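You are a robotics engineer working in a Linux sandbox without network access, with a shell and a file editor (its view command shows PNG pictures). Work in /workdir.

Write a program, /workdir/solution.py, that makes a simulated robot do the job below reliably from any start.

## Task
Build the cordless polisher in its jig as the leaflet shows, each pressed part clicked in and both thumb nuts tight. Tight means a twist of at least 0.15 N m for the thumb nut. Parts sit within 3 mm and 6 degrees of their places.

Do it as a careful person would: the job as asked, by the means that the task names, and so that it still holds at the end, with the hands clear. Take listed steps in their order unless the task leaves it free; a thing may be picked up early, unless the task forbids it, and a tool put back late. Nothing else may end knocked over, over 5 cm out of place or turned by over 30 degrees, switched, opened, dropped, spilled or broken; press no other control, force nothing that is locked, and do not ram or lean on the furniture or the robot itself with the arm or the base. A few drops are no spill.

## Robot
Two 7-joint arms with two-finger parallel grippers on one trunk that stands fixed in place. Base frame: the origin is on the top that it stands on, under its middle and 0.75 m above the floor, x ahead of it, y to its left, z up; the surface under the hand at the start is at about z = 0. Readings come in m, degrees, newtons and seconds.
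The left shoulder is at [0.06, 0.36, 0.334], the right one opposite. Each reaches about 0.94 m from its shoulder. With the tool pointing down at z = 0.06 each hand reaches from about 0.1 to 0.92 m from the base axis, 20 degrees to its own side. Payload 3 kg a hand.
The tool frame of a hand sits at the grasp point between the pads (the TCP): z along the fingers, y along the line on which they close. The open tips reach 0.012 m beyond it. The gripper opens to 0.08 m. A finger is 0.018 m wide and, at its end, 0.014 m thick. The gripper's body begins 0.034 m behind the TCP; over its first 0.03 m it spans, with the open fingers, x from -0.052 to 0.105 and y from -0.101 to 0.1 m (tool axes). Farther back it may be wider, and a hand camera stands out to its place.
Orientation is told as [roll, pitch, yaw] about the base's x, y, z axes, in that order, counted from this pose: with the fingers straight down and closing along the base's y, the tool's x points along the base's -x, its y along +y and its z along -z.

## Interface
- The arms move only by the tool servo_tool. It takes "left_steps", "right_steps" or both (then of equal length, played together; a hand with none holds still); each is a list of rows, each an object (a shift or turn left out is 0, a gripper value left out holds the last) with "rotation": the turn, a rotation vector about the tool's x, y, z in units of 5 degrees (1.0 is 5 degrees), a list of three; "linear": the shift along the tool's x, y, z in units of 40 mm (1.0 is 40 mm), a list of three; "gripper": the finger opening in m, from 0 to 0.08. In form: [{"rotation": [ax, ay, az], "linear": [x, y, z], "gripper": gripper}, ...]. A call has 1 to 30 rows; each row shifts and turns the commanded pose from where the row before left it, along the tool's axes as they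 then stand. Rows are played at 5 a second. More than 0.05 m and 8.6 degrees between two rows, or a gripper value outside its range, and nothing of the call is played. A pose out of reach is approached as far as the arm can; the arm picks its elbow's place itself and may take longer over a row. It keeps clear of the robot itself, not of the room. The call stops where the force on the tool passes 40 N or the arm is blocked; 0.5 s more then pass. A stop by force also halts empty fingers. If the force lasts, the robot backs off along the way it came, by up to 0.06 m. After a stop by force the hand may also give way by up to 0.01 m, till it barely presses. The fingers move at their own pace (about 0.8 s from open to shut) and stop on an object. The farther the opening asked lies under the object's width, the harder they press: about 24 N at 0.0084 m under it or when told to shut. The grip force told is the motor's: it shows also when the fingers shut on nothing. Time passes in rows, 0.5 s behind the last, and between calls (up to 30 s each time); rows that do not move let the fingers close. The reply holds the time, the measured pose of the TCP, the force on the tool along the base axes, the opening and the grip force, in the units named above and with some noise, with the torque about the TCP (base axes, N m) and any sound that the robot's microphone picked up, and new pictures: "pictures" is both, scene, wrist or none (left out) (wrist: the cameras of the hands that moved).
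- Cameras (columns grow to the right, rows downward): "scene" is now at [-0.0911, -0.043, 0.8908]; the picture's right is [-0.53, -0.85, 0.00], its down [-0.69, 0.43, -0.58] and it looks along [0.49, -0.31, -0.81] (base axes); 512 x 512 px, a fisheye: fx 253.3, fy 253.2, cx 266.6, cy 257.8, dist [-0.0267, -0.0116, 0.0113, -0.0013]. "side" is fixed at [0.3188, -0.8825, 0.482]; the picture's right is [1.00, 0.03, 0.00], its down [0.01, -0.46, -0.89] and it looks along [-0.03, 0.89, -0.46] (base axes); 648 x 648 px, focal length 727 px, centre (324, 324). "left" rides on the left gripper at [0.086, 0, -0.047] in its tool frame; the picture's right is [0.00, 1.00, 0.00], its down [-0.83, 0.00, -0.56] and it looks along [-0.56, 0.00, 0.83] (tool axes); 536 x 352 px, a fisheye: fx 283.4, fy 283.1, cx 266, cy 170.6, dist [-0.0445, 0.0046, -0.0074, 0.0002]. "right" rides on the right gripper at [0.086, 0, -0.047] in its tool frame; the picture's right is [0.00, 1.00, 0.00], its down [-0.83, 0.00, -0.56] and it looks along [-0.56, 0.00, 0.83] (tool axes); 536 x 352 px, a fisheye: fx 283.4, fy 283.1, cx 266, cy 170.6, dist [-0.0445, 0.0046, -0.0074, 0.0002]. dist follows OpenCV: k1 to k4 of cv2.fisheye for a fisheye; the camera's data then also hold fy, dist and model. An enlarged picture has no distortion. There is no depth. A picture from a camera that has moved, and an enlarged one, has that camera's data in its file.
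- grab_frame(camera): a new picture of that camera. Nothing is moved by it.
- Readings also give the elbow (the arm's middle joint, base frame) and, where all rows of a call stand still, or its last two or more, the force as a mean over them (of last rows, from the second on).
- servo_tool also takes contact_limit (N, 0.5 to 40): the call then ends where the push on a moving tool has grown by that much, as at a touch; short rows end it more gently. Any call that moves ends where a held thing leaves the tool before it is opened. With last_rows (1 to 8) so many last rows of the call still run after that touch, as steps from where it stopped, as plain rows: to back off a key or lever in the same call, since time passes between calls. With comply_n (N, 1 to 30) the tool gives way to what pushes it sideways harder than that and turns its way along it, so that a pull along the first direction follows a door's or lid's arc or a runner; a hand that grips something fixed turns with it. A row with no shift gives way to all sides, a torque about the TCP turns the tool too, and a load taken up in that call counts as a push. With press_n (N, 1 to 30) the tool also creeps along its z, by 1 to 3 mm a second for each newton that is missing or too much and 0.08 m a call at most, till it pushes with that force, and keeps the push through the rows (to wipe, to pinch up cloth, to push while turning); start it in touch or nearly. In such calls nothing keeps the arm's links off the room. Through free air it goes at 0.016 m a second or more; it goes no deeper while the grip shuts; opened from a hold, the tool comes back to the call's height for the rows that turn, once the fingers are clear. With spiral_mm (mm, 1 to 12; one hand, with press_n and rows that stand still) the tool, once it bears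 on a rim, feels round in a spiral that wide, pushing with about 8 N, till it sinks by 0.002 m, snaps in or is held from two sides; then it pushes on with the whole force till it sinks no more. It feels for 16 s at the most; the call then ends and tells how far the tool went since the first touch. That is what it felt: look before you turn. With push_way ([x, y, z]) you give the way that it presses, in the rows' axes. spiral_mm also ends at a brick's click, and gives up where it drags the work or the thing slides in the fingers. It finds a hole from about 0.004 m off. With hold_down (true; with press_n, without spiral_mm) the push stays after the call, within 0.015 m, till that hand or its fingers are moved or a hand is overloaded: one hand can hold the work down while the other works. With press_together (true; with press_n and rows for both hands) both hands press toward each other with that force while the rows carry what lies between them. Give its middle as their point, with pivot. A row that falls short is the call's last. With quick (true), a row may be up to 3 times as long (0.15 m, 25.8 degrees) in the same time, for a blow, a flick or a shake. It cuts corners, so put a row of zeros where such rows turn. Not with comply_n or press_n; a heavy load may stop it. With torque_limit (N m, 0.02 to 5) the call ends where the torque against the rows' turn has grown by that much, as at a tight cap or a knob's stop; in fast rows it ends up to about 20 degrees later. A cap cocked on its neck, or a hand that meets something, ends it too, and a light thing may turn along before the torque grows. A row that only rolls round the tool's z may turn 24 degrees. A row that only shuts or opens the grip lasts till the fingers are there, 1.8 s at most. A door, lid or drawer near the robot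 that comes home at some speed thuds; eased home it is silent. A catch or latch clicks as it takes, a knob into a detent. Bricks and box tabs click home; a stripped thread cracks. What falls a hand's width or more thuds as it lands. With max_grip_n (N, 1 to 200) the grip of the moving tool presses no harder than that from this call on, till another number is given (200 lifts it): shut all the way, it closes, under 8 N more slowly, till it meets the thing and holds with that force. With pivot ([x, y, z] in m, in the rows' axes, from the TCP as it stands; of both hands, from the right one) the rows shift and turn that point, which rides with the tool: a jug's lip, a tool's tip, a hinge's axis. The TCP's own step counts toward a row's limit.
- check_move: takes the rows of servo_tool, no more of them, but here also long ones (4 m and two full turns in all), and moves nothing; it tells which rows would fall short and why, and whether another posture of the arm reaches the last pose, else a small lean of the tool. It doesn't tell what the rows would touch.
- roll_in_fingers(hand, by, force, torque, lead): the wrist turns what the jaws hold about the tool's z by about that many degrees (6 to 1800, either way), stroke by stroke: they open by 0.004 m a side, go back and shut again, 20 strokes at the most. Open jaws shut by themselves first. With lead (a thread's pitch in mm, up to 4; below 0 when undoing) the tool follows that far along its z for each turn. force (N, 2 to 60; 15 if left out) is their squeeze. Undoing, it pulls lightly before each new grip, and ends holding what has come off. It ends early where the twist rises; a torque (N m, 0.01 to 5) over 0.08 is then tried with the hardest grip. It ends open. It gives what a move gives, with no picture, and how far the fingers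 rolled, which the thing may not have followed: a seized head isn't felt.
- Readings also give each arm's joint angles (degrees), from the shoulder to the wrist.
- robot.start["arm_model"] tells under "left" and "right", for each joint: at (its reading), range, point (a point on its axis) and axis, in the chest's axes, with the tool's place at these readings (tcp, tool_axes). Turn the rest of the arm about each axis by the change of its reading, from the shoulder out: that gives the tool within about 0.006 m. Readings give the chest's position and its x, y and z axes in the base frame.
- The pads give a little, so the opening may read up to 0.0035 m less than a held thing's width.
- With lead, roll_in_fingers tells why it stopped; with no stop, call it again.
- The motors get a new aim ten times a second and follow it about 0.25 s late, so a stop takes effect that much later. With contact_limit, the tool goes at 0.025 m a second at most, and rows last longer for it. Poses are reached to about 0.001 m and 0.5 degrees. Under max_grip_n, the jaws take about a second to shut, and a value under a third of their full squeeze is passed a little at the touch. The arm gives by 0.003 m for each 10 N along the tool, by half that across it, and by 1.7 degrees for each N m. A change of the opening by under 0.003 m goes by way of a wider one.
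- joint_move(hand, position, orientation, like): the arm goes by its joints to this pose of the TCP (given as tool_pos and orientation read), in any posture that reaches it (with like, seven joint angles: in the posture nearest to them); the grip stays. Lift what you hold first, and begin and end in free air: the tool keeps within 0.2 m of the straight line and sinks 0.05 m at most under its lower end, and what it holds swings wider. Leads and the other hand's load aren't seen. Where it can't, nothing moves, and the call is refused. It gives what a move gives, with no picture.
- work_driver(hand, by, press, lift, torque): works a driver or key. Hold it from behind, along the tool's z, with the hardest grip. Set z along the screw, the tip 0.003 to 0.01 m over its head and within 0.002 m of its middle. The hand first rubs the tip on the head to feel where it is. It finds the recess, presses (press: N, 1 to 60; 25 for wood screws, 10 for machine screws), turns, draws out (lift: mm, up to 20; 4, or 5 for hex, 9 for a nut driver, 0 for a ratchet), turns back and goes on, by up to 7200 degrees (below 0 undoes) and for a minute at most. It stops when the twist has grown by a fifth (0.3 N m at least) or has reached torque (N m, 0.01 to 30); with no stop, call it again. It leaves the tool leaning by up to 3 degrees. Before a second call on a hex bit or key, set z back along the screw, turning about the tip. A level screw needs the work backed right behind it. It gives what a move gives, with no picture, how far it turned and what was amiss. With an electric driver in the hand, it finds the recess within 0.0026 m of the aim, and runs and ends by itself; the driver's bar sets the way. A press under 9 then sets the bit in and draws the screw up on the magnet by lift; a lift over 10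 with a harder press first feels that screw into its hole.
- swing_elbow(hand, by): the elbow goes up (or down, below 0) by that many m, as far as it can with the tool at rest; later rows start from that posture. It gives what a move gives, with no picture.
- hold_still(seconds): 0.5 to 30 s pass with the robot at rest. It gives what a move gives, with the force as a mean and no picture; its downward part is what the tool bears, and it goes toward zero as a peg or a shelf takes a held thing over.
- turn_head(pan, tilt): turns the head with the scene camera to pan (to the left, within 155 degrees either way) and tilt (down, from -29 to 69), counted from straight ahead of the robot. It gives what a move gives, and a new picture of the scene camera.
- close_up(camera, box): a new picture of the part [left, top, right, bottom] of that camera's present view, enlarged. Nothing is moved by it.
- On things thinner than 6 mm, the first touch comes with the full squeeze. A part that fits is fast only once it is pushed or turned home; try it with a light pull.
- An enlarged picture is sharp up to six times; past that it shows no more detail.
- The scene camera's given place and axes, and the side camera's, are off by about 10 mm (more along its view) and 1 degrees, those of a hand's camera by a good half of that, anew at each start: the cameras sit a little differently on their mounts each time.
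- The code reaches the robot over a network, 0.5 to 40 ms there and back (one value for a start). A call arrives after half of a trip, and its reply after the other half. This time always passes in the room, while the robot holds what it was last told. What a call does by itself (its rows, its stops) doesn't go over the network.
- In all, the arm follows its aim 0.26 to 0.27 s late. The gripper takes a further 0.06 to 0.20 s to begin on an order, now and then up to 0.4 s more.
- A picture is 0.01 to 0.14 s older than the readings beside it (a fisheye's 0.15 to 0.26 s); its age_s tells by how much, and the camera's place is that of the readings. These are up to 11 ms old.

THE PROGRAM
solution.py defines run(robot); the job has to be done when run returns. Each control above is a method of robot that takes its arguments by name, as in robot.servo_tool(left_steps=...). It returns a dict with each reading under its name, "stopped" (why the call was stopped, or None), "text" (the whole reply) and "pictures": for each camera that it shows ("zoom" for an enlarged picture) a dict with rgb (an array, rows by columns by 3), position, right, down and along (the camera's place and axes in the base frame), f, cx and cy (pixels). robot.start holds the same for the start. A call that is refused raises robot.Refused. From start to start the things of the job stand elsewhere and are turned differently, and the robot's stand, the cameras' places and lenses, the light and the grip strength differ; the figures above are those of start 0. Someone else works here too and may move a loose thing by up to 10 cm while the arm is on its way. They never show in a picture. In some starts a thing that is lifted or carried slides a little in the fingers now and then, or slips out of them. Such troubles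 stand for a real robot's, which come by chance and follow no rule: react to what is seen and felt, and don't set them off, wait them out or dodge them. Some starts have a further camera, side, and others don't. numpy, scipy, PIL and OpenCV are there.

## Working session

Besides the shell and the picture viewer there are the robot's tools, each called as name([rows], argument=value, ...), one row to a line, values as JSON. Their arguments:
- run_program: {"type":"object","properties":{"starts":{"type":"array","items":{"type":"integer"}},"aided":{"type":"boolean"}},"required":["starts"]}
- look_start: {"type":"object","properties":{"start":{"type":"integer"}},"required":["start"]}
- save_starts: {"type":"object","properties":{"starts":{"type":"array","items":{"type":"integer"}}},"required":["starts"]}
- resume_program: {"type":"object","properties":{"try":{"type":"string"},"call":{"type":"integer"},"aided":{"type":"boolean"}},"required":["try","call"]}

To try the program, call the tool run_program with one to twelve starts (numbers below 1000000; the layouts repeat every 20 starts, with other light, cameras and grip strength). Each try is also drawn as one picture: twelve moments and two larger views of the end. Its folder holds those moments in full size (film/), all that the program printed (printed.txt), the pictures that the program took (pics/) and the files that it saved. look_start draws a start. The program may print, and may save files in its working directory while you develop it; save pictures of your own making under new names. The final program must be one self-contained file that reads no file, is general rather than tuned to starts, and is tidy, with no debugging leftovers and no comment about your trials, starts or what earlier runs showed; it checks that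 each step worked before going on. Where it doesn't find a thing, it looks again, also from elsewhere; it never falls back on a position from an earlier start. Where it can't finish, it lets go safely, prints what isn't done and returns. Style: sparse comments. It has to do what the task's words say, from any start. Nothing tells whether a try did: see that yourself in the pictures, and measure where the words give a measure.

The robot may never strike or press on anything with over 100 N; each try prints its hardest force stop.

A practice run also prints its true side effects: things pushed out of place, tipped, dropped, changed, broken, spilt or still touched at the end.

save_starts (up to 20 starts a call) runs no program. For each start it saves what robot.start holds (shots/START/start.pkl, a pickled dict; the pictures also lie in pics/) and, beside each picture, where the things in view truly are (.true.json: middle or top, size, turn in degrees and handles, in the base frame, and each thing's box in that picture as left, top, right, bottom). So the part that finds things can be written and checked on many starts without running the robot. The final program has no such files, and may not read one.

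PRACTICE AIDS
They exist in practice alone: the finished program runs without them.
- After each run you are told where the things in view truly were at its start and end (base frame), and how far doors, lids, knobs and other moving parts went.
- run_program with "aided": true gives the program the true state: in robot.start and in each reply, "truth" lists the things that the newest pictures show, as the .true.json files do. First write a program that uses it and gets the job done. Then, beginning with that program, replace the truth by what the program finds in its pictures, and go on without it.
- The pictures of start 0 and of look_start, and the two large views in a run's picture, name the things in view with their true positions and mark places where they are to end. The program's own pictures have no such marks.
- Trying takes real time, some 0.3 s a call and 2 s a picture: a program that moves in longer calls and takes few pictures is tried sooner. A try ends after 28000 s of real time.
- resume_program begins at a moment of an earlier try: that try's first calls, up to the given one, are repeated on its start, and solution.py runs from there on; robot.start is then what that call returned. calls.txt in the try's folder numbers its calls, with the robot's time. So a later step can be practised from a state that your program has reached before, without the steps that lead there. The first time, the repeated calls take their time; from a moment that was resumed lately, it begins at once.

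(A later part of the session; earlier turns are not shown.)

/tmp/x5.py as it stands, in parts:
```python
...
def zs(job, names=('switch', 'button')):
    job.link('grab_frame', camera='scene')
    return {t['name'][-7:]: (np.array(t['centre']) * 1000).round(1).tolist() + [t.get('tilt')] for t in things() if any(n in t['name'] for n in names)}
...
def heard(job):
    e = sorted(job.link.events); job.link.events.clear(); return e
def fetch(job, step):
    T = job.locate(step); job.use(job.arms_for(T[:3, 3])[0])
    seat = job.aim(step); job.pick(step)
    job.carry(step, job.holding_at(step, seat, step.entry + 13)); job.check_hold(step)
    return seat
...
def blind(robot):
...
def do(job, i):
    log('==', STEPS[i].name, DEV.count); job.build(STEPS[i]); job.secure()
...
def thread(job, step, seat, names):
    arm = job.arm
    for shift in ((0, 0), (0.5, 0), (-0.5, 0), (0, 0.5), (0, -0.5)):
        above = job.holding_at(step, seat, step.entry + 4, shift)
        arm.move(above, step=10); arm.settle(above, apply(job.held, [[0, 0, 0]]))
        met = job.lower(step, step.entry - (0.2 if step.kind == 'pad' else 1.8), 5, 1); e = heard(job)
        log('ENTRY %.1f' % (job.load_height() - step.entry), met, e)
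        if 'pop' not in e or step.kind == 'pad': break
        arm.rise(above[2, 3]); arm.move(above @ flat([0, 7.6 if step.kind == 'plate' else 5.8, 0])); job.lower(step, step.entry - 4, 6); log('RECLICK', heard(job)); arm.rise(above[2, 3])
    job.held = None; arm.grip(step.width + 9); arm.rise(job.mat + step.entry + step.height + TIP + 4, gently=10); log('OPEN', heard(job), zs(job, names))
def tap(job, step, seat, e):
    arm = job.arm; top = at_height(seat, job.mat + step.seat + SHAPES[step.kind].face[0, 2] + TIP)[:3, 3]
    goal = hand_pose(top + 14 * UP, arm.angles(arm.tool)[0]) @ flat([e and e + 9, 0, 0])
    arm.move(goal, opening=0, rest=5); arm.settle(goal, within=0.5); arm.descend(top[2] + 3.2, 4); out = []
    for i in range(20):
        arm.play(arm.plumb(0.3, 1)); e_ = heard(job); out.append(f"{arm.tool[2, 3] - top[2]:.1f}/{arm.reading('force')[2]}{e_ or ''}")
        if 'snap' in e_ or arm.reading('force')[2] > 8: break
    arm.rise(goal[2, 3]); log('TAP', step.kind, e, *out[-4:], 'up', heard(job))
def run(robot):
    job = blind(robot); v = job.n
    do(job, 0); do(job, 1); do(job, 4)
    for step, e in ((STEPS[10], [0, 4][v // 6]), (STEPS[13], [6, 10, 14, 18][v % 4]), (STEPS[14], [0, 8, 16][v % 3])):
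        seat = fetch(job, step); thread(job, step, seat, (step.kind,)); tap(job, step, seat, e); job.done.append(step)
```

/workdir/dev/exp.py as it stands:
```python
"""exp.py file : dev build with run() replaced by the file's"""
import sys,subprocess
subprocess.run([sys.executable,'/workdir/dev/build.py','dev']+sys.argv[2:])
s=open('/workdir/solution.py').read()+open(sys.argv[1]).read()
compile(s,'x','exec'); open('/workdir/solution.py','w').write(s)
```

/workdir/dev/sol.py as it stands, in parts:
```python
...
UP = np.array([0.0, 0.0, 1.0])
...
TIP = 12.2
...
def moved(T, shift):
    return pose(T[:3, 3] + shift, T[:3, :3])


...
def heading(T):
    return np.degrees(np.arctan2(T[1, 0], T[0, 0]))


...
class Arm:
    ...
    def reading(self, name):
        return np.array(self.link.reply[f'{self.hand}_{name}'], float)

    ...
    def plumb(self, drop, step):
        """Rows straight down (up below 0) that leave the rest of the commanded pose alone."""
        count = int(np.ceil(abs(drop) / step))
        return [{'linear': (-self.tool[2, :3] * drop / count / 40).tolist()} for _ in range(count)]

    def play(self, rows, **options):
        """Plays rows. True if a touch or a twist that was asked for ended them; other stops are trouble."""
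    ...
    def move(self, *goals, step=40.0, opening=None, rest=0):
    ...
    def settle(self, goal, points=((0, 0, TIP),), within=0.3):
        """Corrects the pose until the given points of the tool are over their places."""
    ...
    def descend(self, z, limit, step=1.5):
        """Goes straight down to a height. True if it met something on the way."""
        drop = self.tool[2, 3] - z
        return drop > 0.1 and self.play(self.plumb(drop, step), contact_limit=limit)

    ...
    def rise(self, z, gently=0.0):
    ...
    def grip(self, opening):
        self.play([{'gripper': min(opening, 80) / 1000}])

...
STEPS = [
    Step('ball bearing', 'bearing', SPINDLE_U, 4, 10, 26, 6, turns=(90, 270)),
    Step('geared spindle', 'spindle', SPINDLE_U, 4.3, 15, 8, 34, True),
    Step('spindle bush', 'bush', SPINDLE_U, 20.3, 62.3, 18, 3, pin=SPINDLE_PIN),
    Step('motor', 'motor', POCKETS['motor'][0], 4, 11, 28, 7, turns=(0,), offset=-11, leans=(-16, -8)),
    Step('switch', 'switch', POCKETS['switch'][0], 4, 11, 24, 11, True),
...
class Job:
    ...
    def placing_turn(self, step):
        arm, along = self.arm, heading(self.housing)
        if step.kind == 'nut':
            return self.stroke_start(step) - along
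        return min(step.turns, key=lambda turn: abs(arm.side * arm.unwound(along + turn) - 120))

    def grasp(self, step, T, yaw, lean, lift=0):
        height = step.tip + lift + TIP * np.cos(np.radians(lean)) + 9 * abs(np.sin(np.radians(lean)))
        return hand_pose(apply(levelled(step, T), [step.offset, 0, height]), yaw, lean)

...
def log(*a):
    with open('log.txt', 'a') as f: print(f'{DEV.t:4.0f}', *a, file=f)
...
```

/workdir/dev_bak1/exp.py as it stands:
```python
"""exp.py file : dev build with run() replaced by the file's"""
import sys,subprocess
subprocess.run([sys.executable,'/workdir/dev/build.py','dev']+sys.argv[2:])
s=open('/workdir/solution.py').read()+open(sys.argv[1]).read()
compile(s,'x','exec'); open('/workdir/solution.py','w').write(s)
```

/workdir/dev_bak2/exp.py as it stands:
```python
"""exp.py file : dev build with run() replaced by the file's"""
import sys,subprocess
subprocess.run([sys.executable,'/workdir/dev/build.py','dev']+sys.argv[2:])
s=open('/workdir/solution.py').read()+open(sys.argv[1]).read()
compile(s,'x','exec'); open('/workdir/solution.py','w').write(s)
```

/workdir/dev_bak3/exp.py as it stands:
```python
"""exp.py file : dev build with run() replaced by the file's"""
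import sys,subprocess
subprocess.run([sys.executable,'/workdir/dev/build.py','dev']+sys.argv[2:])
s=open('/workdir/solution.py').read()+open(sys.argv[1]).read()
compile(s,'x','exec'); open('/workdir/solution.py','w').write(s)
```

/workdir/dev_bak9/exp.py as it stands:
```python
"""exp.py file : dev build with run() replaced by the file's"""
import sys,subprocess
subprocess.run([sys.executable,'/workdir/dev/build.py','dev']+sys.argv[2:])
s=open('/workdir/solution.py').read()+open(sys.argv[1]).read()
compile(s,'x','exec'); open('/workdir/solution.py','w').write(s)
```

```bash
cd /workdir; sed -n 310,665p dev/p3_job.py
```

```text
        """Whether a spot is known to hold something else."""
        others = [self.seat(step) for step in self.done if abs(self.seat(step)[2, 3] - T[2, 3]) < 8 and step.kind != 'lid']
        others += [other for known in self.sightings.values() for better, other in known if better >= merit]
        return any(near(T, other) for other in others + self.fixtures * (kind != 'spindle'))

    def remember(self, kind, merit, T):
        """Each spot is taken for the part that it looks most like."""
        if merit >= LIKELY and not self.taken(kind, merit, T):
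            self.forget(T)
            self.sightings[kind] = sorted(self.sightings[kind] + [(merit, T)], key=lambda known: -known[0])

    def forget(self, T):
        for known in self.sightings.values():
            known[:] = [(merit, other) for merit, other in known if not near(T, other)]

    def sure_of(self, kind):
        return sum(merit > SURE for merit, _ in self.sightings[kind]) >= sum(step.kind == kind for step in STEPS)

    def wanted(self, kind):
        return [T for _, T in self.sightings[kind][:sum(s.kind == kind and s not in self.done for s in STEPS)]]

    def afloat(self, kind, T):
        """Whether nothing is known to bear a part in this pose."""
        body, points = apply(T, bulk(kind)), self.obstacles(T)
        under = points[spacing(points, body.mean(0)) < spacing(body, body.mean(0)).max() + 3]
        return not self.mat - 9 < body[:, 2].min() < under[:, 2].max(initial=self.mat) + 3

    def views_of(self, target, radius):
        arm = self.arm
        for twist, lean in ((10, 0), (100, 0), (55, 0), (-40, -20), (40, -20), (0, -35), (145, 0)):
            view = self.view_of(target, radius, arm.side * (arm.bearing(target) + twist), lean)
            if view:
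                yield view

    def hunt(self, step, place, reach):
        """Looks at a place from several sides for a part that may lie anyhow. Gives the best (merit, pose)."""
        self.use(self.arms_for(place)[0])
        kind, seat, shape, levels = step.kind, self.seat(step), SHAPES[step.kind], [0]
        if spacing(apply(self.housing, JIG), place).min() < reach:
            levels += [RIM_Z] + [LID_Z] * (step.seat >= RIM_Z)
        target = np.r_[place[:2], self.mat + 10 + np.mean(levels)]
        tag('hunt', step.kind, target)  #DEV
        stations = self.views_of(target, reach + 15 + 60 * (kind == 'lid'))
        views = list(islice(stations, 2))
        if len(views) < 2:
            return 0.0, seat
        built = [self.seat(other) for other in self.done if other.u != step.u and other.kind != 'lid']

        def rated(found):
            merit, T = found
            doubtful = any(near(T, other) for other in built) or self.afloat(kind, T)
            if merit > 0.45: log('     cand', round(merit, 2), desc(T), 'tilt %.1f' % tilt(T), 'doubt' * int(doubtful), 'taken' * self.taken(kind, merit, T))  #DEV
            known = self.taken(kind, merit, T) or any(near(T, other) for other in self.wanted(kind))
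            return 0.0 if known else merit - 0.25 * doubtful, T
        expected = [moved(seat, rise * UP) for rise in np.arange(0, step.entry - step.seat + 2, 2)]
        found = find_in_space(views, kind, [np.r_[place[:2], self.mat + z] for z in levels], reach, expected)
        merit, T = best_of([(0.0, seat), *map(rated, found)])
        if merit < SURE and kind != 'lid':
            views += islice(stations, 1)
            log('     tumbled search')  #DEV
            for other in map(rated, find_tumbled(views, kind, target + 15 * UP, reach, self.mat)):
                if other[0] > merit + 0.03:
                    merit, T = other
                if other[0] > CLEAR:
                    break
        log('   hunt', place[:2].round(), reach, round(merit, 2), desc(T), 'tilt %.1f' % tilt(T), DEV.truth(step, T))  #DEV
        if abs(T[2, 3] - self.mat) < 1.5 and tilt(T) < 8:
            T = flat(np.r_[T[:2, 3], self.mat], heading(T))
            T, _ = fit(views, shape, T, [2, 2, 0, 0, 0, 2 * bool(shape.period)])
        return merit, T if tilt(T) > 4 else flat(T[:3, 3], heading(T))

    def leads(self, step, last):
        """Places worth a close look, with their reach: where a part was last, what surveys show, the whole mat."""
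        place = self.arm.tool[:3, 3] if last is None else last
        if last is not None:
            yield last, 55
        patches = [apply(self.housing, [u, v, 0]) for u in range(-400, 401, 100) for v in (-100, 0, 100)]
        tried, stations = [], list(product(self.arms, (-30, 70, 180, 300, 400), (0, 75, -50)))
        stations += [(None, patch, 0) for patch in patches]

        def remoteness(station):
            arm, u, v = station
            if arm is None:
                return np.linalg.norm(u - place) + (1000 if last is None else 100)
            middle = apply(arm.outward(self.housing), [u + 50, 2 * v * arm.side, 0])
            return np.linalg.norm(middle - place) + 100 * (arm is not self.arm)
        while stations:
            arm, u, v = stations.pop(min(range(len(stations)), key=lambda i: remoteness(stations[i])))
            if arm is None:
                yield u, 55
                continue
            self.use(arm)
            for kind, merit, T in self.survey(u, v * arm.side, [step.kind])[:2]:
                if merit > 0.45 and not self.taken(kind, merit, T) and not any(near(T, other) for other in tried):
                    tried.append(T)
                    yield T[:3, 3], 20

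    def search(self, step):
        last, self.lost, best = self.lost, None, (0.0, None)
        for place, reach in self.leads(step, last):
            found = self.hunt(step, place, reach)
            middle = apply(found[1], step.height / 2 * UP)
            doubtful = found[0] < CLEAR and reach > 20 or spacing(middle, place) > reach and tilt(found[1]) > 4
            if found[0] > 0.4 and doubtful:
                found = self.hunt(step, middle, 20)
            best = best_of([best, found])
            if best[0] > CLEAR:
                break
        if best[0] < LIKELY:
            raise Lost(f'the {step.name} was not found')
        self.remember(step.kind, 1.0, best[1])

    def locate(self, step):
        if self.lost is not None or not self.sightings[step.kind]:
            self.search(step)
        return min(self.wanted(step.kind), key=lambda T: np.linalg.norm((T - self.seat(step))[:2, 3]))

    def look_at(self, step, T):
        radius = min(np.hypot(*bulk(step.kind)[:, :2].T).max(), 60)
        return self.arm.look(T[:3, 3] + step.height / 2 * UP, radius + step.height / 3 + 12)

    def inspect(self, step, T):
        """A close look at a loose part. Gives its pose, or None if it is not where it was seen before."""
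        tag('inspect', step.kind, T)  #DEV
        found = find(self.look_at(step, T), step.kind, T[:3, 3], 8, T)
        log('   inspect', [(round(float(m), 2), desc(T), DEV.truth(step, T)) for m, T in found[:1]], np.array([m for m, T in found[1:3]]))  #DEV
        found = [seen for merit, seen in found if merit > max(POSSIBLE, found[0][0] - 0.1) and alike(step.kind, seen, T)]
        return aligned(step.kind, found[0], T) if found else None

    # -------------------------------------------------------- picking up

    def placing_turn(self, step):
        arm, along = self.arm, heading(self.housing)
        if step.kind == 'nut':
            return self.stroke_start(step) - along
        return min(step.turns, key=lambda turn: abs(arm.side * arm.unwound(along + turn) - 120))

    def grasp(self, step, T, yaw, lean, lift=0):
        height = step.tip + lift + TIP * np.cos(np.radians(lean)) + 9 * abs(np.sin(np.radians(lean)))
        return hand_pose(apply(levelled(step, T), [step.offset, 0, height]), yaw, lean)

    def upright_grasps(self, step, T):
        """Ways to take a part that stands or leans, as (cost, hand's pose, width, whether the hold is a poor one)."""
        shape = SHAPES[step.kind]
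        yaws = heading(T) + self.placing_turn(step) + np.arange(0, 360, shape.period) if shape.period else np.arange(0, 360, 15)
        lifts = [0] + [lift for lift in (2, 4, 6) if step.tip + lift < min(step.height, shape.face[0, 2]) - 2.4]
        for yaw, lean, lift in product(yaws, step.leans, lifts):
            tool = self.grasp(step, T, yaw, lean, lift)
            cant = abs(tool[:3, 1] @ T[:3, 2])
            yield abs(lean - step.leans[0]) / 4 + 25 * cant + (lift and 10 + lift), tool, step.width + 12 * cant, lift or tilt(T) > 4

    def tumbled_grasps(self, step, T):
        """Ways to take a tumbled part so that leaning the hand turns it up again."""
        shape = SHAPES[step.kind]
        core, body = shape.solids[0], apply(T, np.vstack(shape.solids))
        floor = np.clip(body[:, 2].min(), self.mat - 6, self.mat)
        stretches = [(core, 0, 0)]
        if step.kind == 'spindle':
            stretches += [(core, -7, 1), (core, 10, 2), (GEAR, 0, 25), (shape.solids[2], -7, 25)]
        for (core, along, worse), yaw in product(stretches, range(0, 360, 5 if shape.period or abs(T[2, 2]) < 0.7 else 15)):
            waist = apply(T, (core.min(0) + core.max(0)) / 2 + along * UP)
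            top = body[:, 2].max() if shape.period else waist[2] + abs(T[2, 2]) * np.ptp(core[:, 2]) / 2
            forward, side = rot('z', yaw).T[:2]
            across = abs(side @ T[:3, :3])
            cant = np.sqrt(max(0, 1 - across[:2].max() ** 2)) if shape.period else across[2]
            extent = (apply(T, core) if step.kind == 'spindle' else body) @ side
            if cant > 0.4 or np.ptp(extent) > 72:
                continue
            middle = waist + side * ((extent.max() + extent.min()) / 2 - waist @ side)
            pitch = np.degrees(np.arctan2(T[:3, 2] @ forward, T[2, 2]))
            for lean, lift in product((-30, -25, -20, -10, 0, 15, 30, 40), (0, 3, 6, 12)):
                tool = hand_pose(middle, yaw, lean)
                tool[2, 3] = max(waist[2] + 3, floor + 1.5 + hang(tool)) + lift
                tips = apply(tool, [[-9, 0, TIP], [9, 0, TIP]])[:, 2].min()
                if step.kind == 'spindle' and core is not GEAR and abs(apply(np.linalg.inv(tool) @ T, GEAR)[:, 0]).min() < 10:
                    continue
                if tips < top - 3.5 and apply(np.linalg.inv(tool), body)[:, 2].min() > -30:
                    left = askew(step.kind, pitch + np.arange(-20, 61) - lean).min()
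                    shallow = max(0, tips - waist[2] + 5)
                    cost = max(left, 5) / 3 + abs(lean) / 12 + 25 * cant + lift / 4 + shallow / 2 + worse
                    yield cost, tool, np.ptp(extent), True

    def plan(self, step, T):
        """The best grasp that is free and in reach, as (hand's pose, opening, whether the hold is a poor one), or None."""
        arm, points, options = self.arm, self.obstacles(T), []
        grasps = self.tumbled_grasps if tumbled(step.kind, T) else self.upright_grasps
        for (cost, tool, width, poor), spare in product(grasps(step, T), (14, 8)):
            twist = arm.twist(tool)
            room = room_for(tool, width + spare, around(tool, points)) if -105 < twist < 195 else 0
            if room > 0.8:
                cost += max(0, 7 - room, 14 - 4 * room) + abs(twist - 50) / 50 + (14 - spare) / 3
                cost += max(0, self.outreach(tool) - MAT_EDGE) / 20
                cost += 12 * sum(near(tool, other) and abs(tool - other)[:3, :3].max() < 0.3 for other in self.failed)
                options.append((cost, tool, width + spare, poor))
        tried, barely = set(), None
        for _, tool, opening, poor in sorted(options, key=lambda option: option[0]):
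            way, stance = self.way_to(moved(tool, HOVER * UP)) + [tool], tuple(np.round(arm.angles(tool) / [14, 4, 90]))
            if stance not in tried and arm.reaches(way):
                log('   plan', arm.angles(tool)[:2], tool[:3, 3], poor, round(opening, 1), 'tried', len(tried), 'room %.1f' % room_for(tool, opening, points))  #DEV
                if arm.reaches(way + [moved(tool, shift) for shift in ([-3, 3, -1.5], [-3, -3, -1.5])]):
                    return tool, opening, poor
                barely = barely or (tool, opening, poor)
            tried.add(stance)
        return barely

    def approach(self, step):
        """Brings the open fingers over the part. Gives the part's pose, the grasp and whether that is a poor one."""
        for first in (True, False):
            T = self.locate(step)
            self.lost = T[:3, 3]
            self.forget(T)
            for arm in self.arms_for(T[:3, 3]):
                self.use(arm)
                choice = self.plan(step, T)
                if choice:
                    break
            if not choice:
                raise Lost(f'no way was found to take the {step.name}')
            tool, opening, poor = choice
            self.failed.append(tool)
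            arm.move(*self.way_to(moved(tool, HOVER * UP)), opening=opening, rest=2)
            seen = T if tilt(T) > 4 else self.inspect(step, T)
            if seen is not None or not first:
                break
        seen = T if seen is None else seen
        tool = seen @ np.linalg.inv(T) @ tool
        above = moved(tool, (min(step.height - step.tip, 14) + 4) * UP)
        if tilt(T) > 4:
            above = at_height(tool, apply(T, bulk(step.kind))[:, 2].max() + hang(tool) + 5)
        above = moved(above, 15 * bool(self.setbacks) * UP)
        arm.move(above, step=25)
        arm.settle(above, within=0.6)
        return seen, tool, poor

    def pick(self, step):
        T, tool, poor = self.approach(step)
        arm = self.arm
        if arm.descend(tool[2, 3], 5, 4) and arm.tool[2, 3] > tool[2, 3] + 2:
            raise Trouble(f'the fingers met something on their way to the {step.name}')
        arm.grip(0)
        self.link.events -= {'left the tool', 'snap'}
        if arm.gap > 4:
            self.failed.clear()
        log('   grip', (arm.tool - tool)[:3, 3], 'gap %.1f' % arm.gap, arm.reading('gripper_force'))  #DEV
        if tumbled(step.kind, T) and arm.gap > 4:
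            self.held = np.linalg.inv(arm.tool) @ T
            raise Trouble(f'the {step.name} has to be turned up')
        if not arm.holds(step.width):
            raise Trouble(f'the fingers did not close on the {step.name}')
        upright = flat(levelled(step, T)[:3, 3], arm.angles(arm.tool)[0] - self.placing_turn(step))
        self.held, self.lost = np.linalg.inv(arm.tool) @ upright, None
        self.held[1, 3] = 0
        if not self.setbacks:
            self.homes[step.kind].insert(0, T)
        if poor and self.setbacks < 7:
            raise Trouble(f'the {step.name} has to be set down and taken afresh')

    def home_for(self, step):
        """The hand's pose that puts the held part on a place which it or another part has left."""
        points, radius = self.obstacles(), min(np.hypot(*bulk(step.kind)[:, :2].T).max(), 30)
        for home in sum(self.homes.values(), self.homes[step.kind]):
            choice = spacing(points, home[:3, 3]).min() > radius + 2 and self.plan(step, home)
            if choice:
                return moved(choice[0], home[:3, 3] - (choice[0] @ self.held)[:3, 3])

    def righting_leans(self, step, load):
        """Ways to let go of a tumbled part, as (cost, lean, best twist, height). Failing all, it is laid ready for another try."""
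        now, present = askew(step.kind, tilt(self.arm.tool @ self.held)), 5 * round(self.arm.angles(self.arm.tool)[1] / 5)
        easy, most, fall = (26, 41, 1) if step.kind == 'spindle' else (15, max(now - 55, 30), 16)
        for lean in range(-30, 71, 5):
            tool = hand_pose([0, 0, 0], 0, lean)
            left, drop = askew(step.kind, tilt(tool @ self.held)), max(0, hang(tool) + 1.5 - hang(tool, load))
            z = self.mat + hang(tool, load) + drop
            if left < most and drop < fall:
                yield max(left - max(now - 90, easy), 0) / 2.5 + left / 15 + drop / 2 + abs(lean) / 30, lean, 170 if lean > 10 else 50, z
            elif lean == present:
                yield 25, lean, 30 if self.held[0, 2] > 0 else 180, z

    def drag(self, step, tool):
        """The hand's level shift that draws a leaning spindle upright while its foot stays on the mat."""
        T = tool @ self.held
        if step.kind != 'spindle' or tilt(T) > 45:
            return np.zeros(3)
        return -T[:3, 2] * [1, 1, 0] * (np.linalg.inv(self.held)[2, 3] + 6)

    def righting_pose(self, step):
        """The hand's pose that puts a tumbled part on a free spot of the mat, as upright as the hand can lean it."""
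        arm, load = self.arm, apply(self.held, bulk(step.kind))
        points = np.vstack([self.obstacles(), self.beyond(MAT_EDGE)])
        low, high = np.sort([T[:3, 3] for T in sum(self.homes.values(), [])], 0)[[1, -2]]
        spots = lattice((low + high) / 2, (high - low) / 2 * [1, 1, 0], 14)
        space = np.array([spacing(points, spot).min() for spot in spots]) - np.ptp(load, axis=0).max() / 2
        costs = spacing(spots, arm.tool[:3, 3]) / 100 + np.maximum(0, 35 - space) / 5 + self.setbacks * np.random.random(len(spots))
        options = [(cost + costs[i] + abs(twist - best) / 50, spots[i], z, arm.side * (arm.bearing(spots[i]) + twist), lean)
                   for (cost, lean, best, z), i, twist in
                   product(self.righting_leans(step, load), np.flatnonzero(space > 4), range(-90, 191, 20))]
        refused = set()
        for _, spot, z, yaw, lean in sorted(options, key=lambda option: option[0]):
            goal, stance = hand_pose(np.r_[spot[:2], z], yaw, lean), (*np.round(spot[:2] / 60), round(yaw / 30), lean // 15)
            end = moved(goal, self.drag(step, goal))
            if stance not in refused and all(room_for(T, arm.gap + 12, around(T, points), load) > 3 for T in (goal, end)):
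                if arm.reaches(self.way_to(goal) + [moved(T, [-5, 0, -3]) for T in (goal, end)]):
                    log('   righting', goal[:3, 3], arm.angles(goal)[:2], 'left %.0f' % tilt(goal @ self.held), 'drop %.0f' % (z - self.mat - hang(goal, load)), 'refused', len(refused))  #DEV
                    return goal
                refused.add(stance)

    def set_down(self, step):
        arm = self.arm
        if step.kind == 'spindle' and not tumbled(step.kind, arm.tool @ self.held):
            self.held = self.spindle_hold()
        righting = step.kind == 'spindle' or tumbled(step.kind, arm.tool @ self.held)
        goal = None if righting else self.home_for(step)
        goal = self.righting_pose(step) if goal is None else goal
        if goal is None:
            return
        self.carry(step, moved(goal, 20 * UP))
        arm.settle(moved(goal, 20 * UP), within=0.3 + righting)
        arm.descend(max(goal[2, 3] - 8, self.mat + hang(goal) + 1), 4, 3)
        log('   set down', (arm.tool - goal)[:3, 3], arm.reading('force'))  #DEV
        if np.linalg.norm(self.drag(step, goal)) > 4:
            arm.sweep(self.drag(step, goal))
            log('   swept', (arm.tool - goal)[:3, 3], self.drag(step, goal), arm.gap)  #DEV

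    # -------------------------------------------------------- putting in

    def spindle_hold(self):
        tag('hold', 'spindle', self.held)  #DEV
        held, merit = find_held_spindle(self.arm.look_between_fingers())
        log('   spindle hold', round(merit, 2), held[:3, 3], '%.0f' % np.degrees(np.arctan2(-held[0, 2], -held[2, 2])), DEV.truth(STEPS[1], self.arm.tool @ held))  #DEV
        return held if merit > 0.45 else self.held

    def check_hold(self, step, trust=0.5):
        """Makes sure that the part is still between the fingers, and follows it if it has slid."""
        if not self.arm.holds(step.width):
            raise Trouble(f'the {step.name} is no longer held properly')
        if step.kind == 'spindle':
            held = self.spindle_hold()
            if tilt(DOWN @ held[:3, :3]) > 9:
                raise Trouble(f'the {step.name} has turned in the fingers')
            if trust == 1 or abs(held - self.held)[2, 3] > 4:
                self.held = pose(held[:3, 3], self.held[:3, :3])
            return
        tag('hold', step.kind, self.held)  #DEV
        view, shape = self.arm.look_between_fingers(), SHAPES[step.kind]

        def seen(drop, pitch, give):
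            guess = view.tool @ pose([0, 0, drop], rot('y', pitch)) @ self.held
            T, support = fit([view], shape, guess, [2, 0.3, 2, 0, give, 0.5 * bool(shape.period)], axes=view.tool[:3, :3])
            return support * min(1, Match(view, shape, T, 0.5).seen / in_view), np.linalg.inv(view.tool) @ T
        in_view = Match(view, shape, view.tool @ self.held, 0.5).seen
        support, held = seen(0, 0, 0)
        log('   hold', round(support, 2), (held - self.held)[:3, 3], DEV.truth(step, view.tool @ self.held))  #DEV
        if support < 0.7:
            slid = max((seen(drop, pitch, 3) for drop in (0, 3, 6, 9) for pitch in (0, -12, 12)), key=lambda s: s[0])
            log('   hold alt', round(slid[0], 2), (slid[1] - self.held)[:3, 3], '%.1f' % tilt(slid[1] @ np.linalg.inv(self.held)))  #DEV
            if slid[0] > support + 0.2:
```

```bash
cd /workdir; cat dev/p2_arm.py dev/p0_dev.py; cat /tmp/s1.py; cat dev/stats.py; sed -n 1,30p dev/ed.py
```

```text
# ---------------------------------------------------------------- the arms

HAND_BOXES = [(32, 32, 101, 34), (52, 0, 35, 34), (0, 105, 18, 34), (125, 125, 125, 165)]  # behind, ahead, aside, above


class Trouble(Exception):
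    pass


def hand_pose(position, yaw, lean=0.0):
    return pose(position, rot('ZY', [yaw, lean]) @ DOWN)


def hang(tool, points=None):
    """How far the hand, or points that it holds, reach down under the TCP."""
    if points is None:
        points = [[x, 0, -above] for behind, ahead, _, above in HAND_BOXES + [(9, 9, 0, -TIP)] for x in (-behind, ahead)]
    return float(-(points @ tool[2, :3]).min())


def around(tool, points):
    return points[spacing(points, tool[:3, 3]) < 135 + 200 * np.hypot(*tool[:2, 2])]


def clearance(tool, opening, points, load=None):
    """The least distance, up to 12, from the hand with its load, or from their way down, to any of the points."""
    bottom = tool[2, 3] - max(hang(tool), hang(tool, load))
    x, y, z = apply(np.linalg.inv(tool), points[points[:, 2] > bottom - 12]).T
    y = abs(y)
    boxes = [(b, a, -w, w, -above) for b, a, w, above in HAND_BOXES]
    boxes += [(w, w, opening / 2, opening / 2 + t, end) for w, t, end in ((9, 15, TIP), (10, 20, -4), (11, 27, -16))]
    if load is not None:
        boxes.append((-load[:, 0].min(), load[:, 0].max(), 0, abs(load[:, 1]).max(), load[:, 2].max()))
    gaps = [np.linalg.norm(np.maximum([np.maximum(-behind - x, x - ahead), np.maximum(near - y, y - far), z - end], 0), axis=0)
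            for behind, ahead, near, far, end in boxes]
    return float(np.min(gaps, initial=12))


def room_for(tool, opening, points, load=None):
    """The clearance of a hand that comes straight down, however it leans."""
    heights = (0, 12, 24, 36) if tool[2, 2] > -0.95 else (0,)
    return min(clearance(moved(tool, z * UP), opening, points, load) for z in heights)


class Link:
    """The robot, its latest readings and what it has heard."""

    def __init__(self, robot):
        self.robot, self.reply = robot, dict(robot.start)
        self.events = set()

    def __call__(self, control, **arguments):
        DEV.count += 1  #DEV
        try:
            reply = getattr(self.robot, control)(**arguments)
        except self.robot.Refused as refusal:
            raise Trouble(f'{control} was refused: {refusal}')
        self.reply.update(reply)
        for line in reply['text'].splitlines():
            if line.startswith('heard'):
                self.events.update(sound for sound in ('snap', 'pop') if sound in line)
        if 'left the tool' in (reply['stopped'] or ''):
            self.events.add('left the tool')
        DEV.note(self, control, arguments, reply)  #DEV
        return reply

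    def noticed(self, event):
        """Whether this has happened since it was last asked. A part snaps home and pops loose."""
        came = event in self.events
        self.events.discard(event)
        return came


class Arm:
    """Each arm works across the robot's middle, as neither can reach down beside its own foot."""

    def __init__(self, link, hand):
        self.link, self.hand = link, hand
        self.side = 1 if hand == 'right' else -1
        self.foot = np.array([60.0, -360.0 * self.side])
        self.lens = link.robot.start['pictures'][hand]
        self.mount, self.white = np.zeros(6), None

    def reading(self, name):
        return np.array(self.link.reply[f'{self.hand}_{name}'], float)

    @property
    def tool(self):
        return pose(self.reading('tool_pos') * 1000, rot('xyz', self.reading('orientation')) @ DOWN)

    @property
    def gap(self):
        return float(self.reading('finger_gap')) * 1000

    def unwound(self, yaw):
        return self.side * (wrap(self.side * yaw - 95) + 95)

    def angles(self, T):
        yaw, lean, roll = Rot.from_matrix(T[:3, :3] @ DOWN).as_euler('ZYX', degrees=True)
        return np.array([self.unwound(yaw), lean, roll])

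    def bearing(self, point):
        """The direction from the arm's foot to a point, counted toward the far side."""
        return np.degrees(np.arctan2(self.side * (point[1] - self.foot[1]), point[0] - self.foot[0]))

    def twist(self, tool):
        return self.side * self.angles(tool)[0] - self.bearing(tool[:3, 3])

    def outward(self, housing):
        """The housing's middle, with x along it toward the side on which this arm works."""
        return housing @ flat([0, 0, 0], 0 if housing[1, 0] * self.side > 0 else 180)

    def path(self, goals, step=40.0, turn=8.0):
        """The poses from here through the goals, at most a step and a turn apart."""
        path = [self.tool]
        for goal in goals:
            start, a, b = path[-1][:3, 3], self.angles(path[-1]), self.angles(goal)
            count = int(np.ceil(max(np.linalg.norm(goal[:3, 3] - start) / step, np.linalg.norm(b - a) / turn, 1) - 0.01))
            path += [pose(start + k * (goal[:3, 3] - start), rot('ZYX', a + k * (b - a)) @ DOWN)
                     for k in np.arange(1, count + 1) / count]
        return path

    def rows(self, goals, step=40.0, turn=8.0):
        path = self.path(goals, step, turn)
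        changes = [np.linalg.inv(before) @ after for before, after in zip(path, path[1:])]
        return [{'linear': (change[:3, 3] / 40).tolist(),
                 'rotation': (Rot.from_matrix(change[:3, :3]).as_rotvec(degrees=True) / 5).tolist()} for change in changes]

    def plumb(self, drop, step):
        """Rows straight down (up below 0) that leave the rest of the commanded pose alone."""
        count = int(np.ceil(abs(drop) / step))
        return [{'linear': (-self.tool[2, :3] * drop / count / 40).tolist()} for _ in range(count)]

    def play(self, rows, **options):
        """Plays rows. True if a touch or a twist that was asked for ended them; other stops are trouble."""
        for i in range(0, len(rows), 30):
            stopped = self.link('servo_tool', **{f'{self.hand}_steps': rows[i:i + 30]}, **options)['stopped']
            if stopped and (not options or any(word in stopped for word in ('left the', 'slipped', 'blocked'))):
                raise Trouble(stopped)
            if stopped:
                return True
        return False

    def reaches(self, goals):
        rows = self.rows(goals, 120, 40)
        if len(rows) > 30:
            return self.reaches(goals[::-2][::-1])
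        return 'every row is in reach' in self.link('check_move', **{f'{self.hand}_steps': rows})['text']

    def move(self, *goals, step=40.0, opening=None, rest=0):
        rows = self.rows(goals, step)
        if opening is not None:
            rows[0]['gripper'] = min(opening, 80) / 1000
        for _ in range(2):
            self.play(rows + [{}] * rest)
            short = np.linalg.norm(self.tool[:3, 3] - goals[-1][:3, 3])
            if short > 4: log('   SHORT', self.tool[:3, 3] - goals[-1][:3, 3], self.reading('joint angles'), [l for l in self.link.reply['text'].splitlines() if not l.startswith(('left', 'right', 'chest', 'head'))])  #DEV
            if short < 7:
                return
            if short > 40:
                break
            rows = self.rows(goals[-1:], 10)
        raise Trouble('the arm fell short')

    def settle(self, goal, points=((0, 0, TIP),), within=0.3):
        """Corrects the pose until the given points of the tool are over their places."""
        for tries_left in range(5, -1, -1):
            off = apply(goal, points) - apply(self.tool, points)
            if abs(off).max() > 8:
                raise Trouble('the arm fell short')
            if not tries_left or np.hypot(*off[:, :2].T).max() < within + 0.06 * (5 - tries_left):
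                log('   settle', 5 - tries_left, off.ravel())  #DEV
                return
            self.play([{name: [0.7 * v for v in values] for name, values in row.items()} for row in self.rows([goal])])

    def descend(self, z, limit, step=1.5):
        """Goes straight down to a height. True if it met something on the way."""
        drop = self.tool[2, 3] - z
        return drop > 0.1 and self.play(self.plumb(drop, step), contact_limit=limit)

    def feel_for_hole(self):
        before = self.tool
        self.play([{}] * 5, press_n=6, spiral_mm=3, push_way=(-before[2, :3]).tolist())
        *aside, rise = (self.tool - before)[:3, 3]
        log('   SPIRAL', (self.tool - before)[:3, 3])  #DEV
        if np.hypot(*aside) > 4.5 and not (rise < -4 and 'snap' in self.link.events):
            raise Trouble('the hand slid off while feeling for the hole')

    def sweep(self, shift):
        """Moves sideways, pressing down lightly, with a grip so slack that what is held can turn in it."""
        try:
            self.play([{'gripper': 0}, {}, {}], max_grip_n=4)
            self.play([{}] * 2 + self.rows([moved(self.tool, shift)], 2), press_n=3, push_way=(-self.tool[2, :3]).tolist())
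        finally:
            self.play([{'gripper': (self.gap + 12) / 1000}], max_grip_n=200)

    def rise(self, z, gently=0.0):
        height = z - self.tool[2, 3]
        if height > 1:
            gently = min(gently, height)
            self.play(self.plumb(-gently, 5) + self.plumb(gently - height, 30))
        height, way = z - self.tool[2, 3], (self.over_work(z) - self.tool)[:3, 3] * [1, 1, 0]
        if height > 10:  # folded up or stretched out, the arm only gets higher on a slant
            log('   SLANT', self.tool[:3, 3], height)  #DEV
            self.play(self.rows([moved(self.tool, height * (UP + 0.7 * way / max(np.linalg.norm(way), 1)))], 20))

    def grip(self, opening):
        self.play([{'gripper': min(opening, 80) / 1000}])

    def holds(self, width):
        return abs(self.gap - width + 1) < 4 and self.reading('gripper_force') > 3

    def swing(self, T, like):
        orientation = Rot.from_matrix(T[:3, :3] @ DOWN).as_euler('xyz', degrees=True).tolist()
        for tries_left in (2, 1, 0):
            try:
                return self.link('joint_move', hand=self.hand, position=(T[:3, 3] / 1000).tolist(),
                                 orientation=orientation, like=like)
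            except Trouble as trouble:
                log('TROUBLE swing', trouble)  #DEV
                if not tries_left:
                    raise

    def over_work(self, z):
        return hand_pose([300, 130 * self.side, z], 90 * self.side)

    def come(self, z):
        """Goes over the work with the elbow up."""
        T = self.over_work(z)
        turn = self.bearing(T[:3, 3])
        self.swing(T, [turn, 5, 0, 122, 0, 53, turn - 90])

    def withdraw(self, z):
        """A swing by the joints dips, so the hand first goes well up; a stretched arm has to draw in for that."""
        self.rise(z)
        if self.side * self.tool[1, 3] > 150 or self.tool[2, 3] < z - 10:
            self.play(self.rows([self.over_work(z)]))
        self.come(z)

    def park(self):
        self.swing(hand_pose([200, -800 * self.side, 500], 0), [0, -36, -53, 111, -28, 92, -48])

    def picture(self, u, v, half):
        height, width = self.lens['rgb'].shape[:2]
        u, v = int(np.clip(u, half, width - half)), int(np.clip(v, half, height - half))
        for _ in range(3):
            before = self.tool
            time.sleep(0.3)  # a picture is up to 0.26 s older than its readings
            reply = self.link('close_up', camera=self.hand, box=[u - half, v - half, u + half, v + half])
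            if np.linalg.norm((self.tool - before)[:3, 3]) < 0.45:
                break
            log('   moving', (self.tool - before)[:3, 3])  #DEV
        view = View(reply['pictures']['zoom'], self.tool[:3, 3], self.mount, self.white)
        DEV.keep(self, view)  #DEV
        return view

    def look(self, point, radius):
        """An enlarged picture of what lies within `radius` of a point."""
        d = apply(np.linalg.inv(self.tool @ nudged(pose(CAMERA_AT, CAMERA_AXES), self.mount, CAMERA_AXES)), point)
        return self.picture(*to_pixels(self.lens, d), int(np.clip(self.lens['f'] * radius / np.linalg.norm(d), 45, 140)))

    def look_between_fingers(self):
        return self.picture(self.lens['cx'], np.inf, 115)

    def look_around(self):
        return self.picture(self.lens['cx'], 0, 140)

import pickle, base64, time as _time
np.set_printoptions(suppress=True, precision=2, linewidth=220)
class DEV:
    count = 0; t = 0; label = None; things = None; state = None; n = 0
    @classmethod
    def note(c, link, control, args, reply):
        c.t = reply.get('t', c.t)
        if reply.get('truth'): c.things = reply['truth']
        s = reply.get('stopped')
        for line in reply['text'].splitlines():
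            if line.startswith('heard'): log('   ***', line, 'call', c.count)
        if s and 'as much as was asked' not in s and 'torque' not in s and 'bears again' not in s: log('   STOP', control, s[:260])
    @classmethod
    def keep(c, arm, view):
        lens = {k: v for k, v in view.lens.items() if k != 'rgb'}
        with open('views.pkl', 'ab') as f:
            pickle.dump(dict(call=c.count, tag=c.label, hand=arm.hand, lens=lens, tcp=arm.tool[:3, 3], mount=arm.mount, white=arm.white, gap=arm.gap, truth=c.things, jpg=cv2.imencode('.png', view.lens['rgb'])[1]), f)
    @classmethod
    def truth(c, step, T):
        th = c.things
        while isinstance(th, dict): th = th.get('things') or next(iter(th.values()), None)
        if not th: return ''
        th = [t for t in th if t['name'] in step.name]
        if not th: return ''
        mid = apply(T, [5 * (step.kind == 'motor'), 0, step.height / 2])
        t = min(th, key=lambda t: np.linalg.norm(np.array(t['centre']) * 1000 - mid))
        return f"TRUE-off {np.array(t['centre']) * 1000 - mid} yaw {t.get('yaw')} tilt {t.get('tilt')}"
    @classmethod
    def save(c, job, step):
        log('==', step.name, 'call', c.count)
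        if step is STEPS[0] or step.kind == 'lid':
            log('   seen', {k: [(round(float(m), 2), T[:2, 3].round().astype(int).tolist()) for m, T in v] for k, v in job.sightings.items()})
        with open('states.pkl', 'ab') as f:
            pickle.dump((c.count, dict(arms=[(a.mount, a.white) for a in job.arms], arm=job.arms.index(job.arm), done=len(job.done), count=c.count,
                  rest={k: v for k, v in vars(job).items() if k not in ("link", "arms", "arm", "done", "stuck")})), f)
    @classmethod
    def after(c, job, step):
        if step is not STEPS[-1] or not c.things: return
        arm = job.arm
        def zs():
            job.link('grab_frame', camera='scene'); th = c.things
            while isinstance(th, dict): th = th.get('things') or next(iter(th.values()), None)
            return {t['name'][-6:]: round(t['centre'][2] * 1000, 1) for t in th if abs(t['centre'][0] - .272) < .01}
        log('PULL before', zs())
        for s in (STEPS[10], STEPS[11], STEPS[14]):
            seat = job.seat(s); yaw = heading(arm.outward(job.housing))
            arm.move(*job.way_to(hand_pose(seat[:3, 3] + (s.height + HOVER) * UP, yaw)), opening=s.width + 14, rest=2)
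            T, sup = fit([job.look_at(s, seat)], SHAPES[s.kind], seat, [1, 1, 0, 0, 0, 0])
            tool = job.grasp(s, T, yaw, 0); above = moved(tool, 18 * UP)
            arm.move(above, step=20); arm.settle(above); arm.descend(tool[2, 3], 5, 4); arm.settle(tool, within=.2)
            arm.grip(s.width - 6); z0 = arm.tool[2, 3]; job.link.events.clear(); out = []
            log('PULL', s.kind, 'grip', arm.gap, arm.reading('gripper_force'), arm.reading('force'))
            for i in range(10):
                arm.play(arm.plumb(-0.7, 1) + [{}] * 3); out.append((round(arm.tool[2, 3] - z0, 1), arm.reading('force')[2]))
                if 'pop' in job.link.events: break
            log('PULL', s.kind, ' '.join(f'{a}:{b}' for a, b in out), 'POP' * ('pop' in job.link.events), zs())
            job.release(s)
    @classmethod
    def restore(c, job):
        if not c.state: return False
        s = pickle.loads(base64.b64decode(c.state))
        for a, (m, w), lens in zip(job.arms, s['arms'], s['lenses']): a.mount, a.white, a.lens = m, w, dict(lens, rgb=np.zeros((352, 536, 1)))
        job.arm = job.arms[s['arm']]; job.done = STEPS[:s['done']]; c.count = s['count']
        vars(job).update(s['rest'])
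        return True
def log(*a):
    with open('log.txt', 'a') as f: print(f'{DEV.t:4.0f}', *a, file=f)
def tag(*a): DEV.label = a
def desc(T): return f"{T[:3,3]} {heading(T):.2f}"
import glob,re,collections
C=collections.Counter()
for f in glob.glob('runs/0[23]*/log.txt'):
    L=[l for l in open(f).read().splitlines() if 'settle' not in l and 'STOP' not in l]
    step='?'; seq=[]
    for i,l in enumerate(L+['0 == end call']):
        m=re.search(r'== (.*) call',l)
        if m:
            if seq and step not in('geared spindle','switch','speed control','polishing pad','speed wheel'): C[step,' | '.join(seq)]+=1
            step=m[1]; seq=[]
        m=re.search(r'heard: (.*) call',l)
        if m and ('snap' in l or 'pop' in l):
            nx=next((x for x in L[i+1:] if 'heard' not in x),'0 end').split()
            seq.append(m[1]+'@'+nx[1]+(nx[2][:4] if 'tamp' in nx[1] else ''))
for (s,q),n in sorted(C.items()): print(n,s[:13],':',q[:130])
"""stats.py NNN ... : per-part statistics from the logs"""
import sys,glob,re,numpy as np,collections
np.set_printoptions(suppress=True,precision=2,linewidth=200)
D=collections.defaultdict(lambda:collections.defaultdict(list)); num=r'-?\d+\.?\d*'
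vec=lambda s:[float(x) for x in re.findall(num,s)]
for n in sys.argv[1:]:
  for f in glob.glob(f'/workdir/runs/{n}_start*/log.txt'):
    part=None
    for l in open(f):
        m=re.match(r'\s*\d+ == (.*) call',l)
        if m: part=m[1]; continue
        w=l.split()
        if len(w)<3: continue
        t=re.search(r'TRUE-off \[(.*?)\]',l); t=vec(t[1]) if t else [np.nan]*3
        if w[1]=='inspect' and '(' in l: D[part]['inspect'].append([vec(l.split('inspect')[1])[0]]+t)
        if w[1]=='hold' and w[2]!='alt': D[part]['hold'].append(vec(l.split('hold')[1])[:4]+t)
        if w[1]=='placed': D[part]['placed'].append(vec(l.split('placed')[1])[:3])
        if w[1]=='pin': D[part]['pin'].append(vec(l.split('pin')[1])[:3])
        if w[1]=='entry': D[part]['entry'].append([float(w[2])>-1.5])
        if w[1]=='SPIRAL': D[part]['spiral'].append(vec(l.split('SPIRAL')[1])[:2])
for p,d in D.items():
    if not p: continue
    s=p[:12].ljust(13)
    for k,v in d.items():
        v=np.array(v,float)
        if k=='entry': s+=f' miss {int(v.sum())}/{len(v)}'
        elif k=='spiral': s+=f' spiral {v.mean(0)}'
        else: s+=f' | {k} {v[:,0].min():.2f}/{v[:,0].mean():.2f} {np.nanmean(v[:,1:],0)}±{np.nanstd(v[:,1:],0).max():.1f}'
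    print(s)
class Ed:
    def __init__(s,f): s.p='/workdir/dev/'+f; s.s=open(s.p).read()
    def r(s,a,b,n=1):
        assert s.s.count(a)>=1,('missing',a[:80]); assert n==0 or s.s.count(a)==n,('count',s.s.count(a),a[:80])
        s.s=s.s.replace(a,b); return s
    def between(s,a,b,new):
        i=s.s.index(a); j=s.s.index(b,i+1); s.s=s.s[:i]+new+s.s[j:]; return s
    def w(s): open(s.p,'w').write(s.s)
```

```bash
cd /workdir; cp -r dev dev_bak10; python - <<'E'
s=open('/tmp/x5.py').read()
s=s[:s.index('def run(robot):')]
s=s.replace("(0.2 if step.kind == 'pad' else 1.8)","dict(pad=0.2, plate=1.8, button=2.8)[step.kind]")
s+='''
def wiggle(job, step, seat, turn, names):
    arm = job.arm; yaw = heading(job.housing) + job.placing_turn(step) - turn * arm.side
    tool = job.grasp(step, moved(seat, 1.3 * UP), yaw, 0); above = moved(tool, 22 * UP)
    arm.move(above, opening=step.width + 7, rest=3); arm.settle(above); arm.descend(tool[2, 3], 5, 4); heard(job)
    arm.grip(0); log('REGRIP', turn, arm.gap, heard(job), zs(job, names)); z0 = arm.tool[2, 3]
    def say(w):
        e = heard(job); log(w, '%.1f' % (arm.tool[2, 3] - z0), arm.reading('force'), arm.reading('moment'), e or ''); return e
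    for i in range(6):
        arm.play(arm.plumb(-1, 1) + [{}] * 3); say('  up')
        if arm.reading('force')[2] < -1.5: break
    total = 0
    for i in range(5):
        arm.link('servo_tool', **{arm.hand + '_steps': [{'rotation': [2 / 5, 0, 0]}] + [{}] * 2}, pivot=[0, 0, (TIP + step.tip) / 1000]); total += 2
        if 'pop' in say(f'  tilt {total}'): break
    arm.play(arm.plumb(-1.5, 1.5)); say('  up')
    arm.link('servo_tool', **{arm.hand + '_steps': [{'rotation': [-total / 10, 0, 0]}] * 2 + [{}] * 2}, pivot=[0, 0, (TIP + step.tip) / 1000]); say('  back')
    for i in range(3):
        arm.play(arm.plumb(-2, 2) + [{}] * 3); say('  lift')
    log('LIFTED', zs(job, names + ('lower', 'shell')))
    free = arm.reading('force')[2] > -1.3
    arm.play(arm.plumb(arm.tool[2, 3] - z0 - 1.5, 1.5)); say('  down')
    arm.grip(step.width + 7); arm.rise(job.mat + step.entry + step.height + TIP + 4, gently=10); say('  open')
    if free: tap(job, step, seat, 0 if step.kind == 'button' else 8)
def run(robot):
    job = blind(robot); v = job.n
    for i in range(10): do(job, i)
    for step, e in ((STEPS[10], 0), (STEPS[13], [5, 6, 7][v % 3]), (STEPS[14], [4, 8][v % 2])):
        if step.kind == 'plate': do(job, 12)
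        seat = fetch(job, step); thread(job, step, seat, (step.kind,)); tap(job, step, seat, e); job.done.append(step)
        try: wiggle(job, step, seat, (v % 2) * (45 if step.kind == 'button' else 90), ('switch', 'button') if step.kind == 'button' else ('geared', 'plate', 'pad'))
        except Trouble as t: log('TROUBLE', t); job.arm.grip(80); job.arm.rise(200, gently=20)
'''
open('/tmp/x6.py','w').write(s)
E
python dev/exp.py /tmp/x6.py
```

```text
(no output)
```

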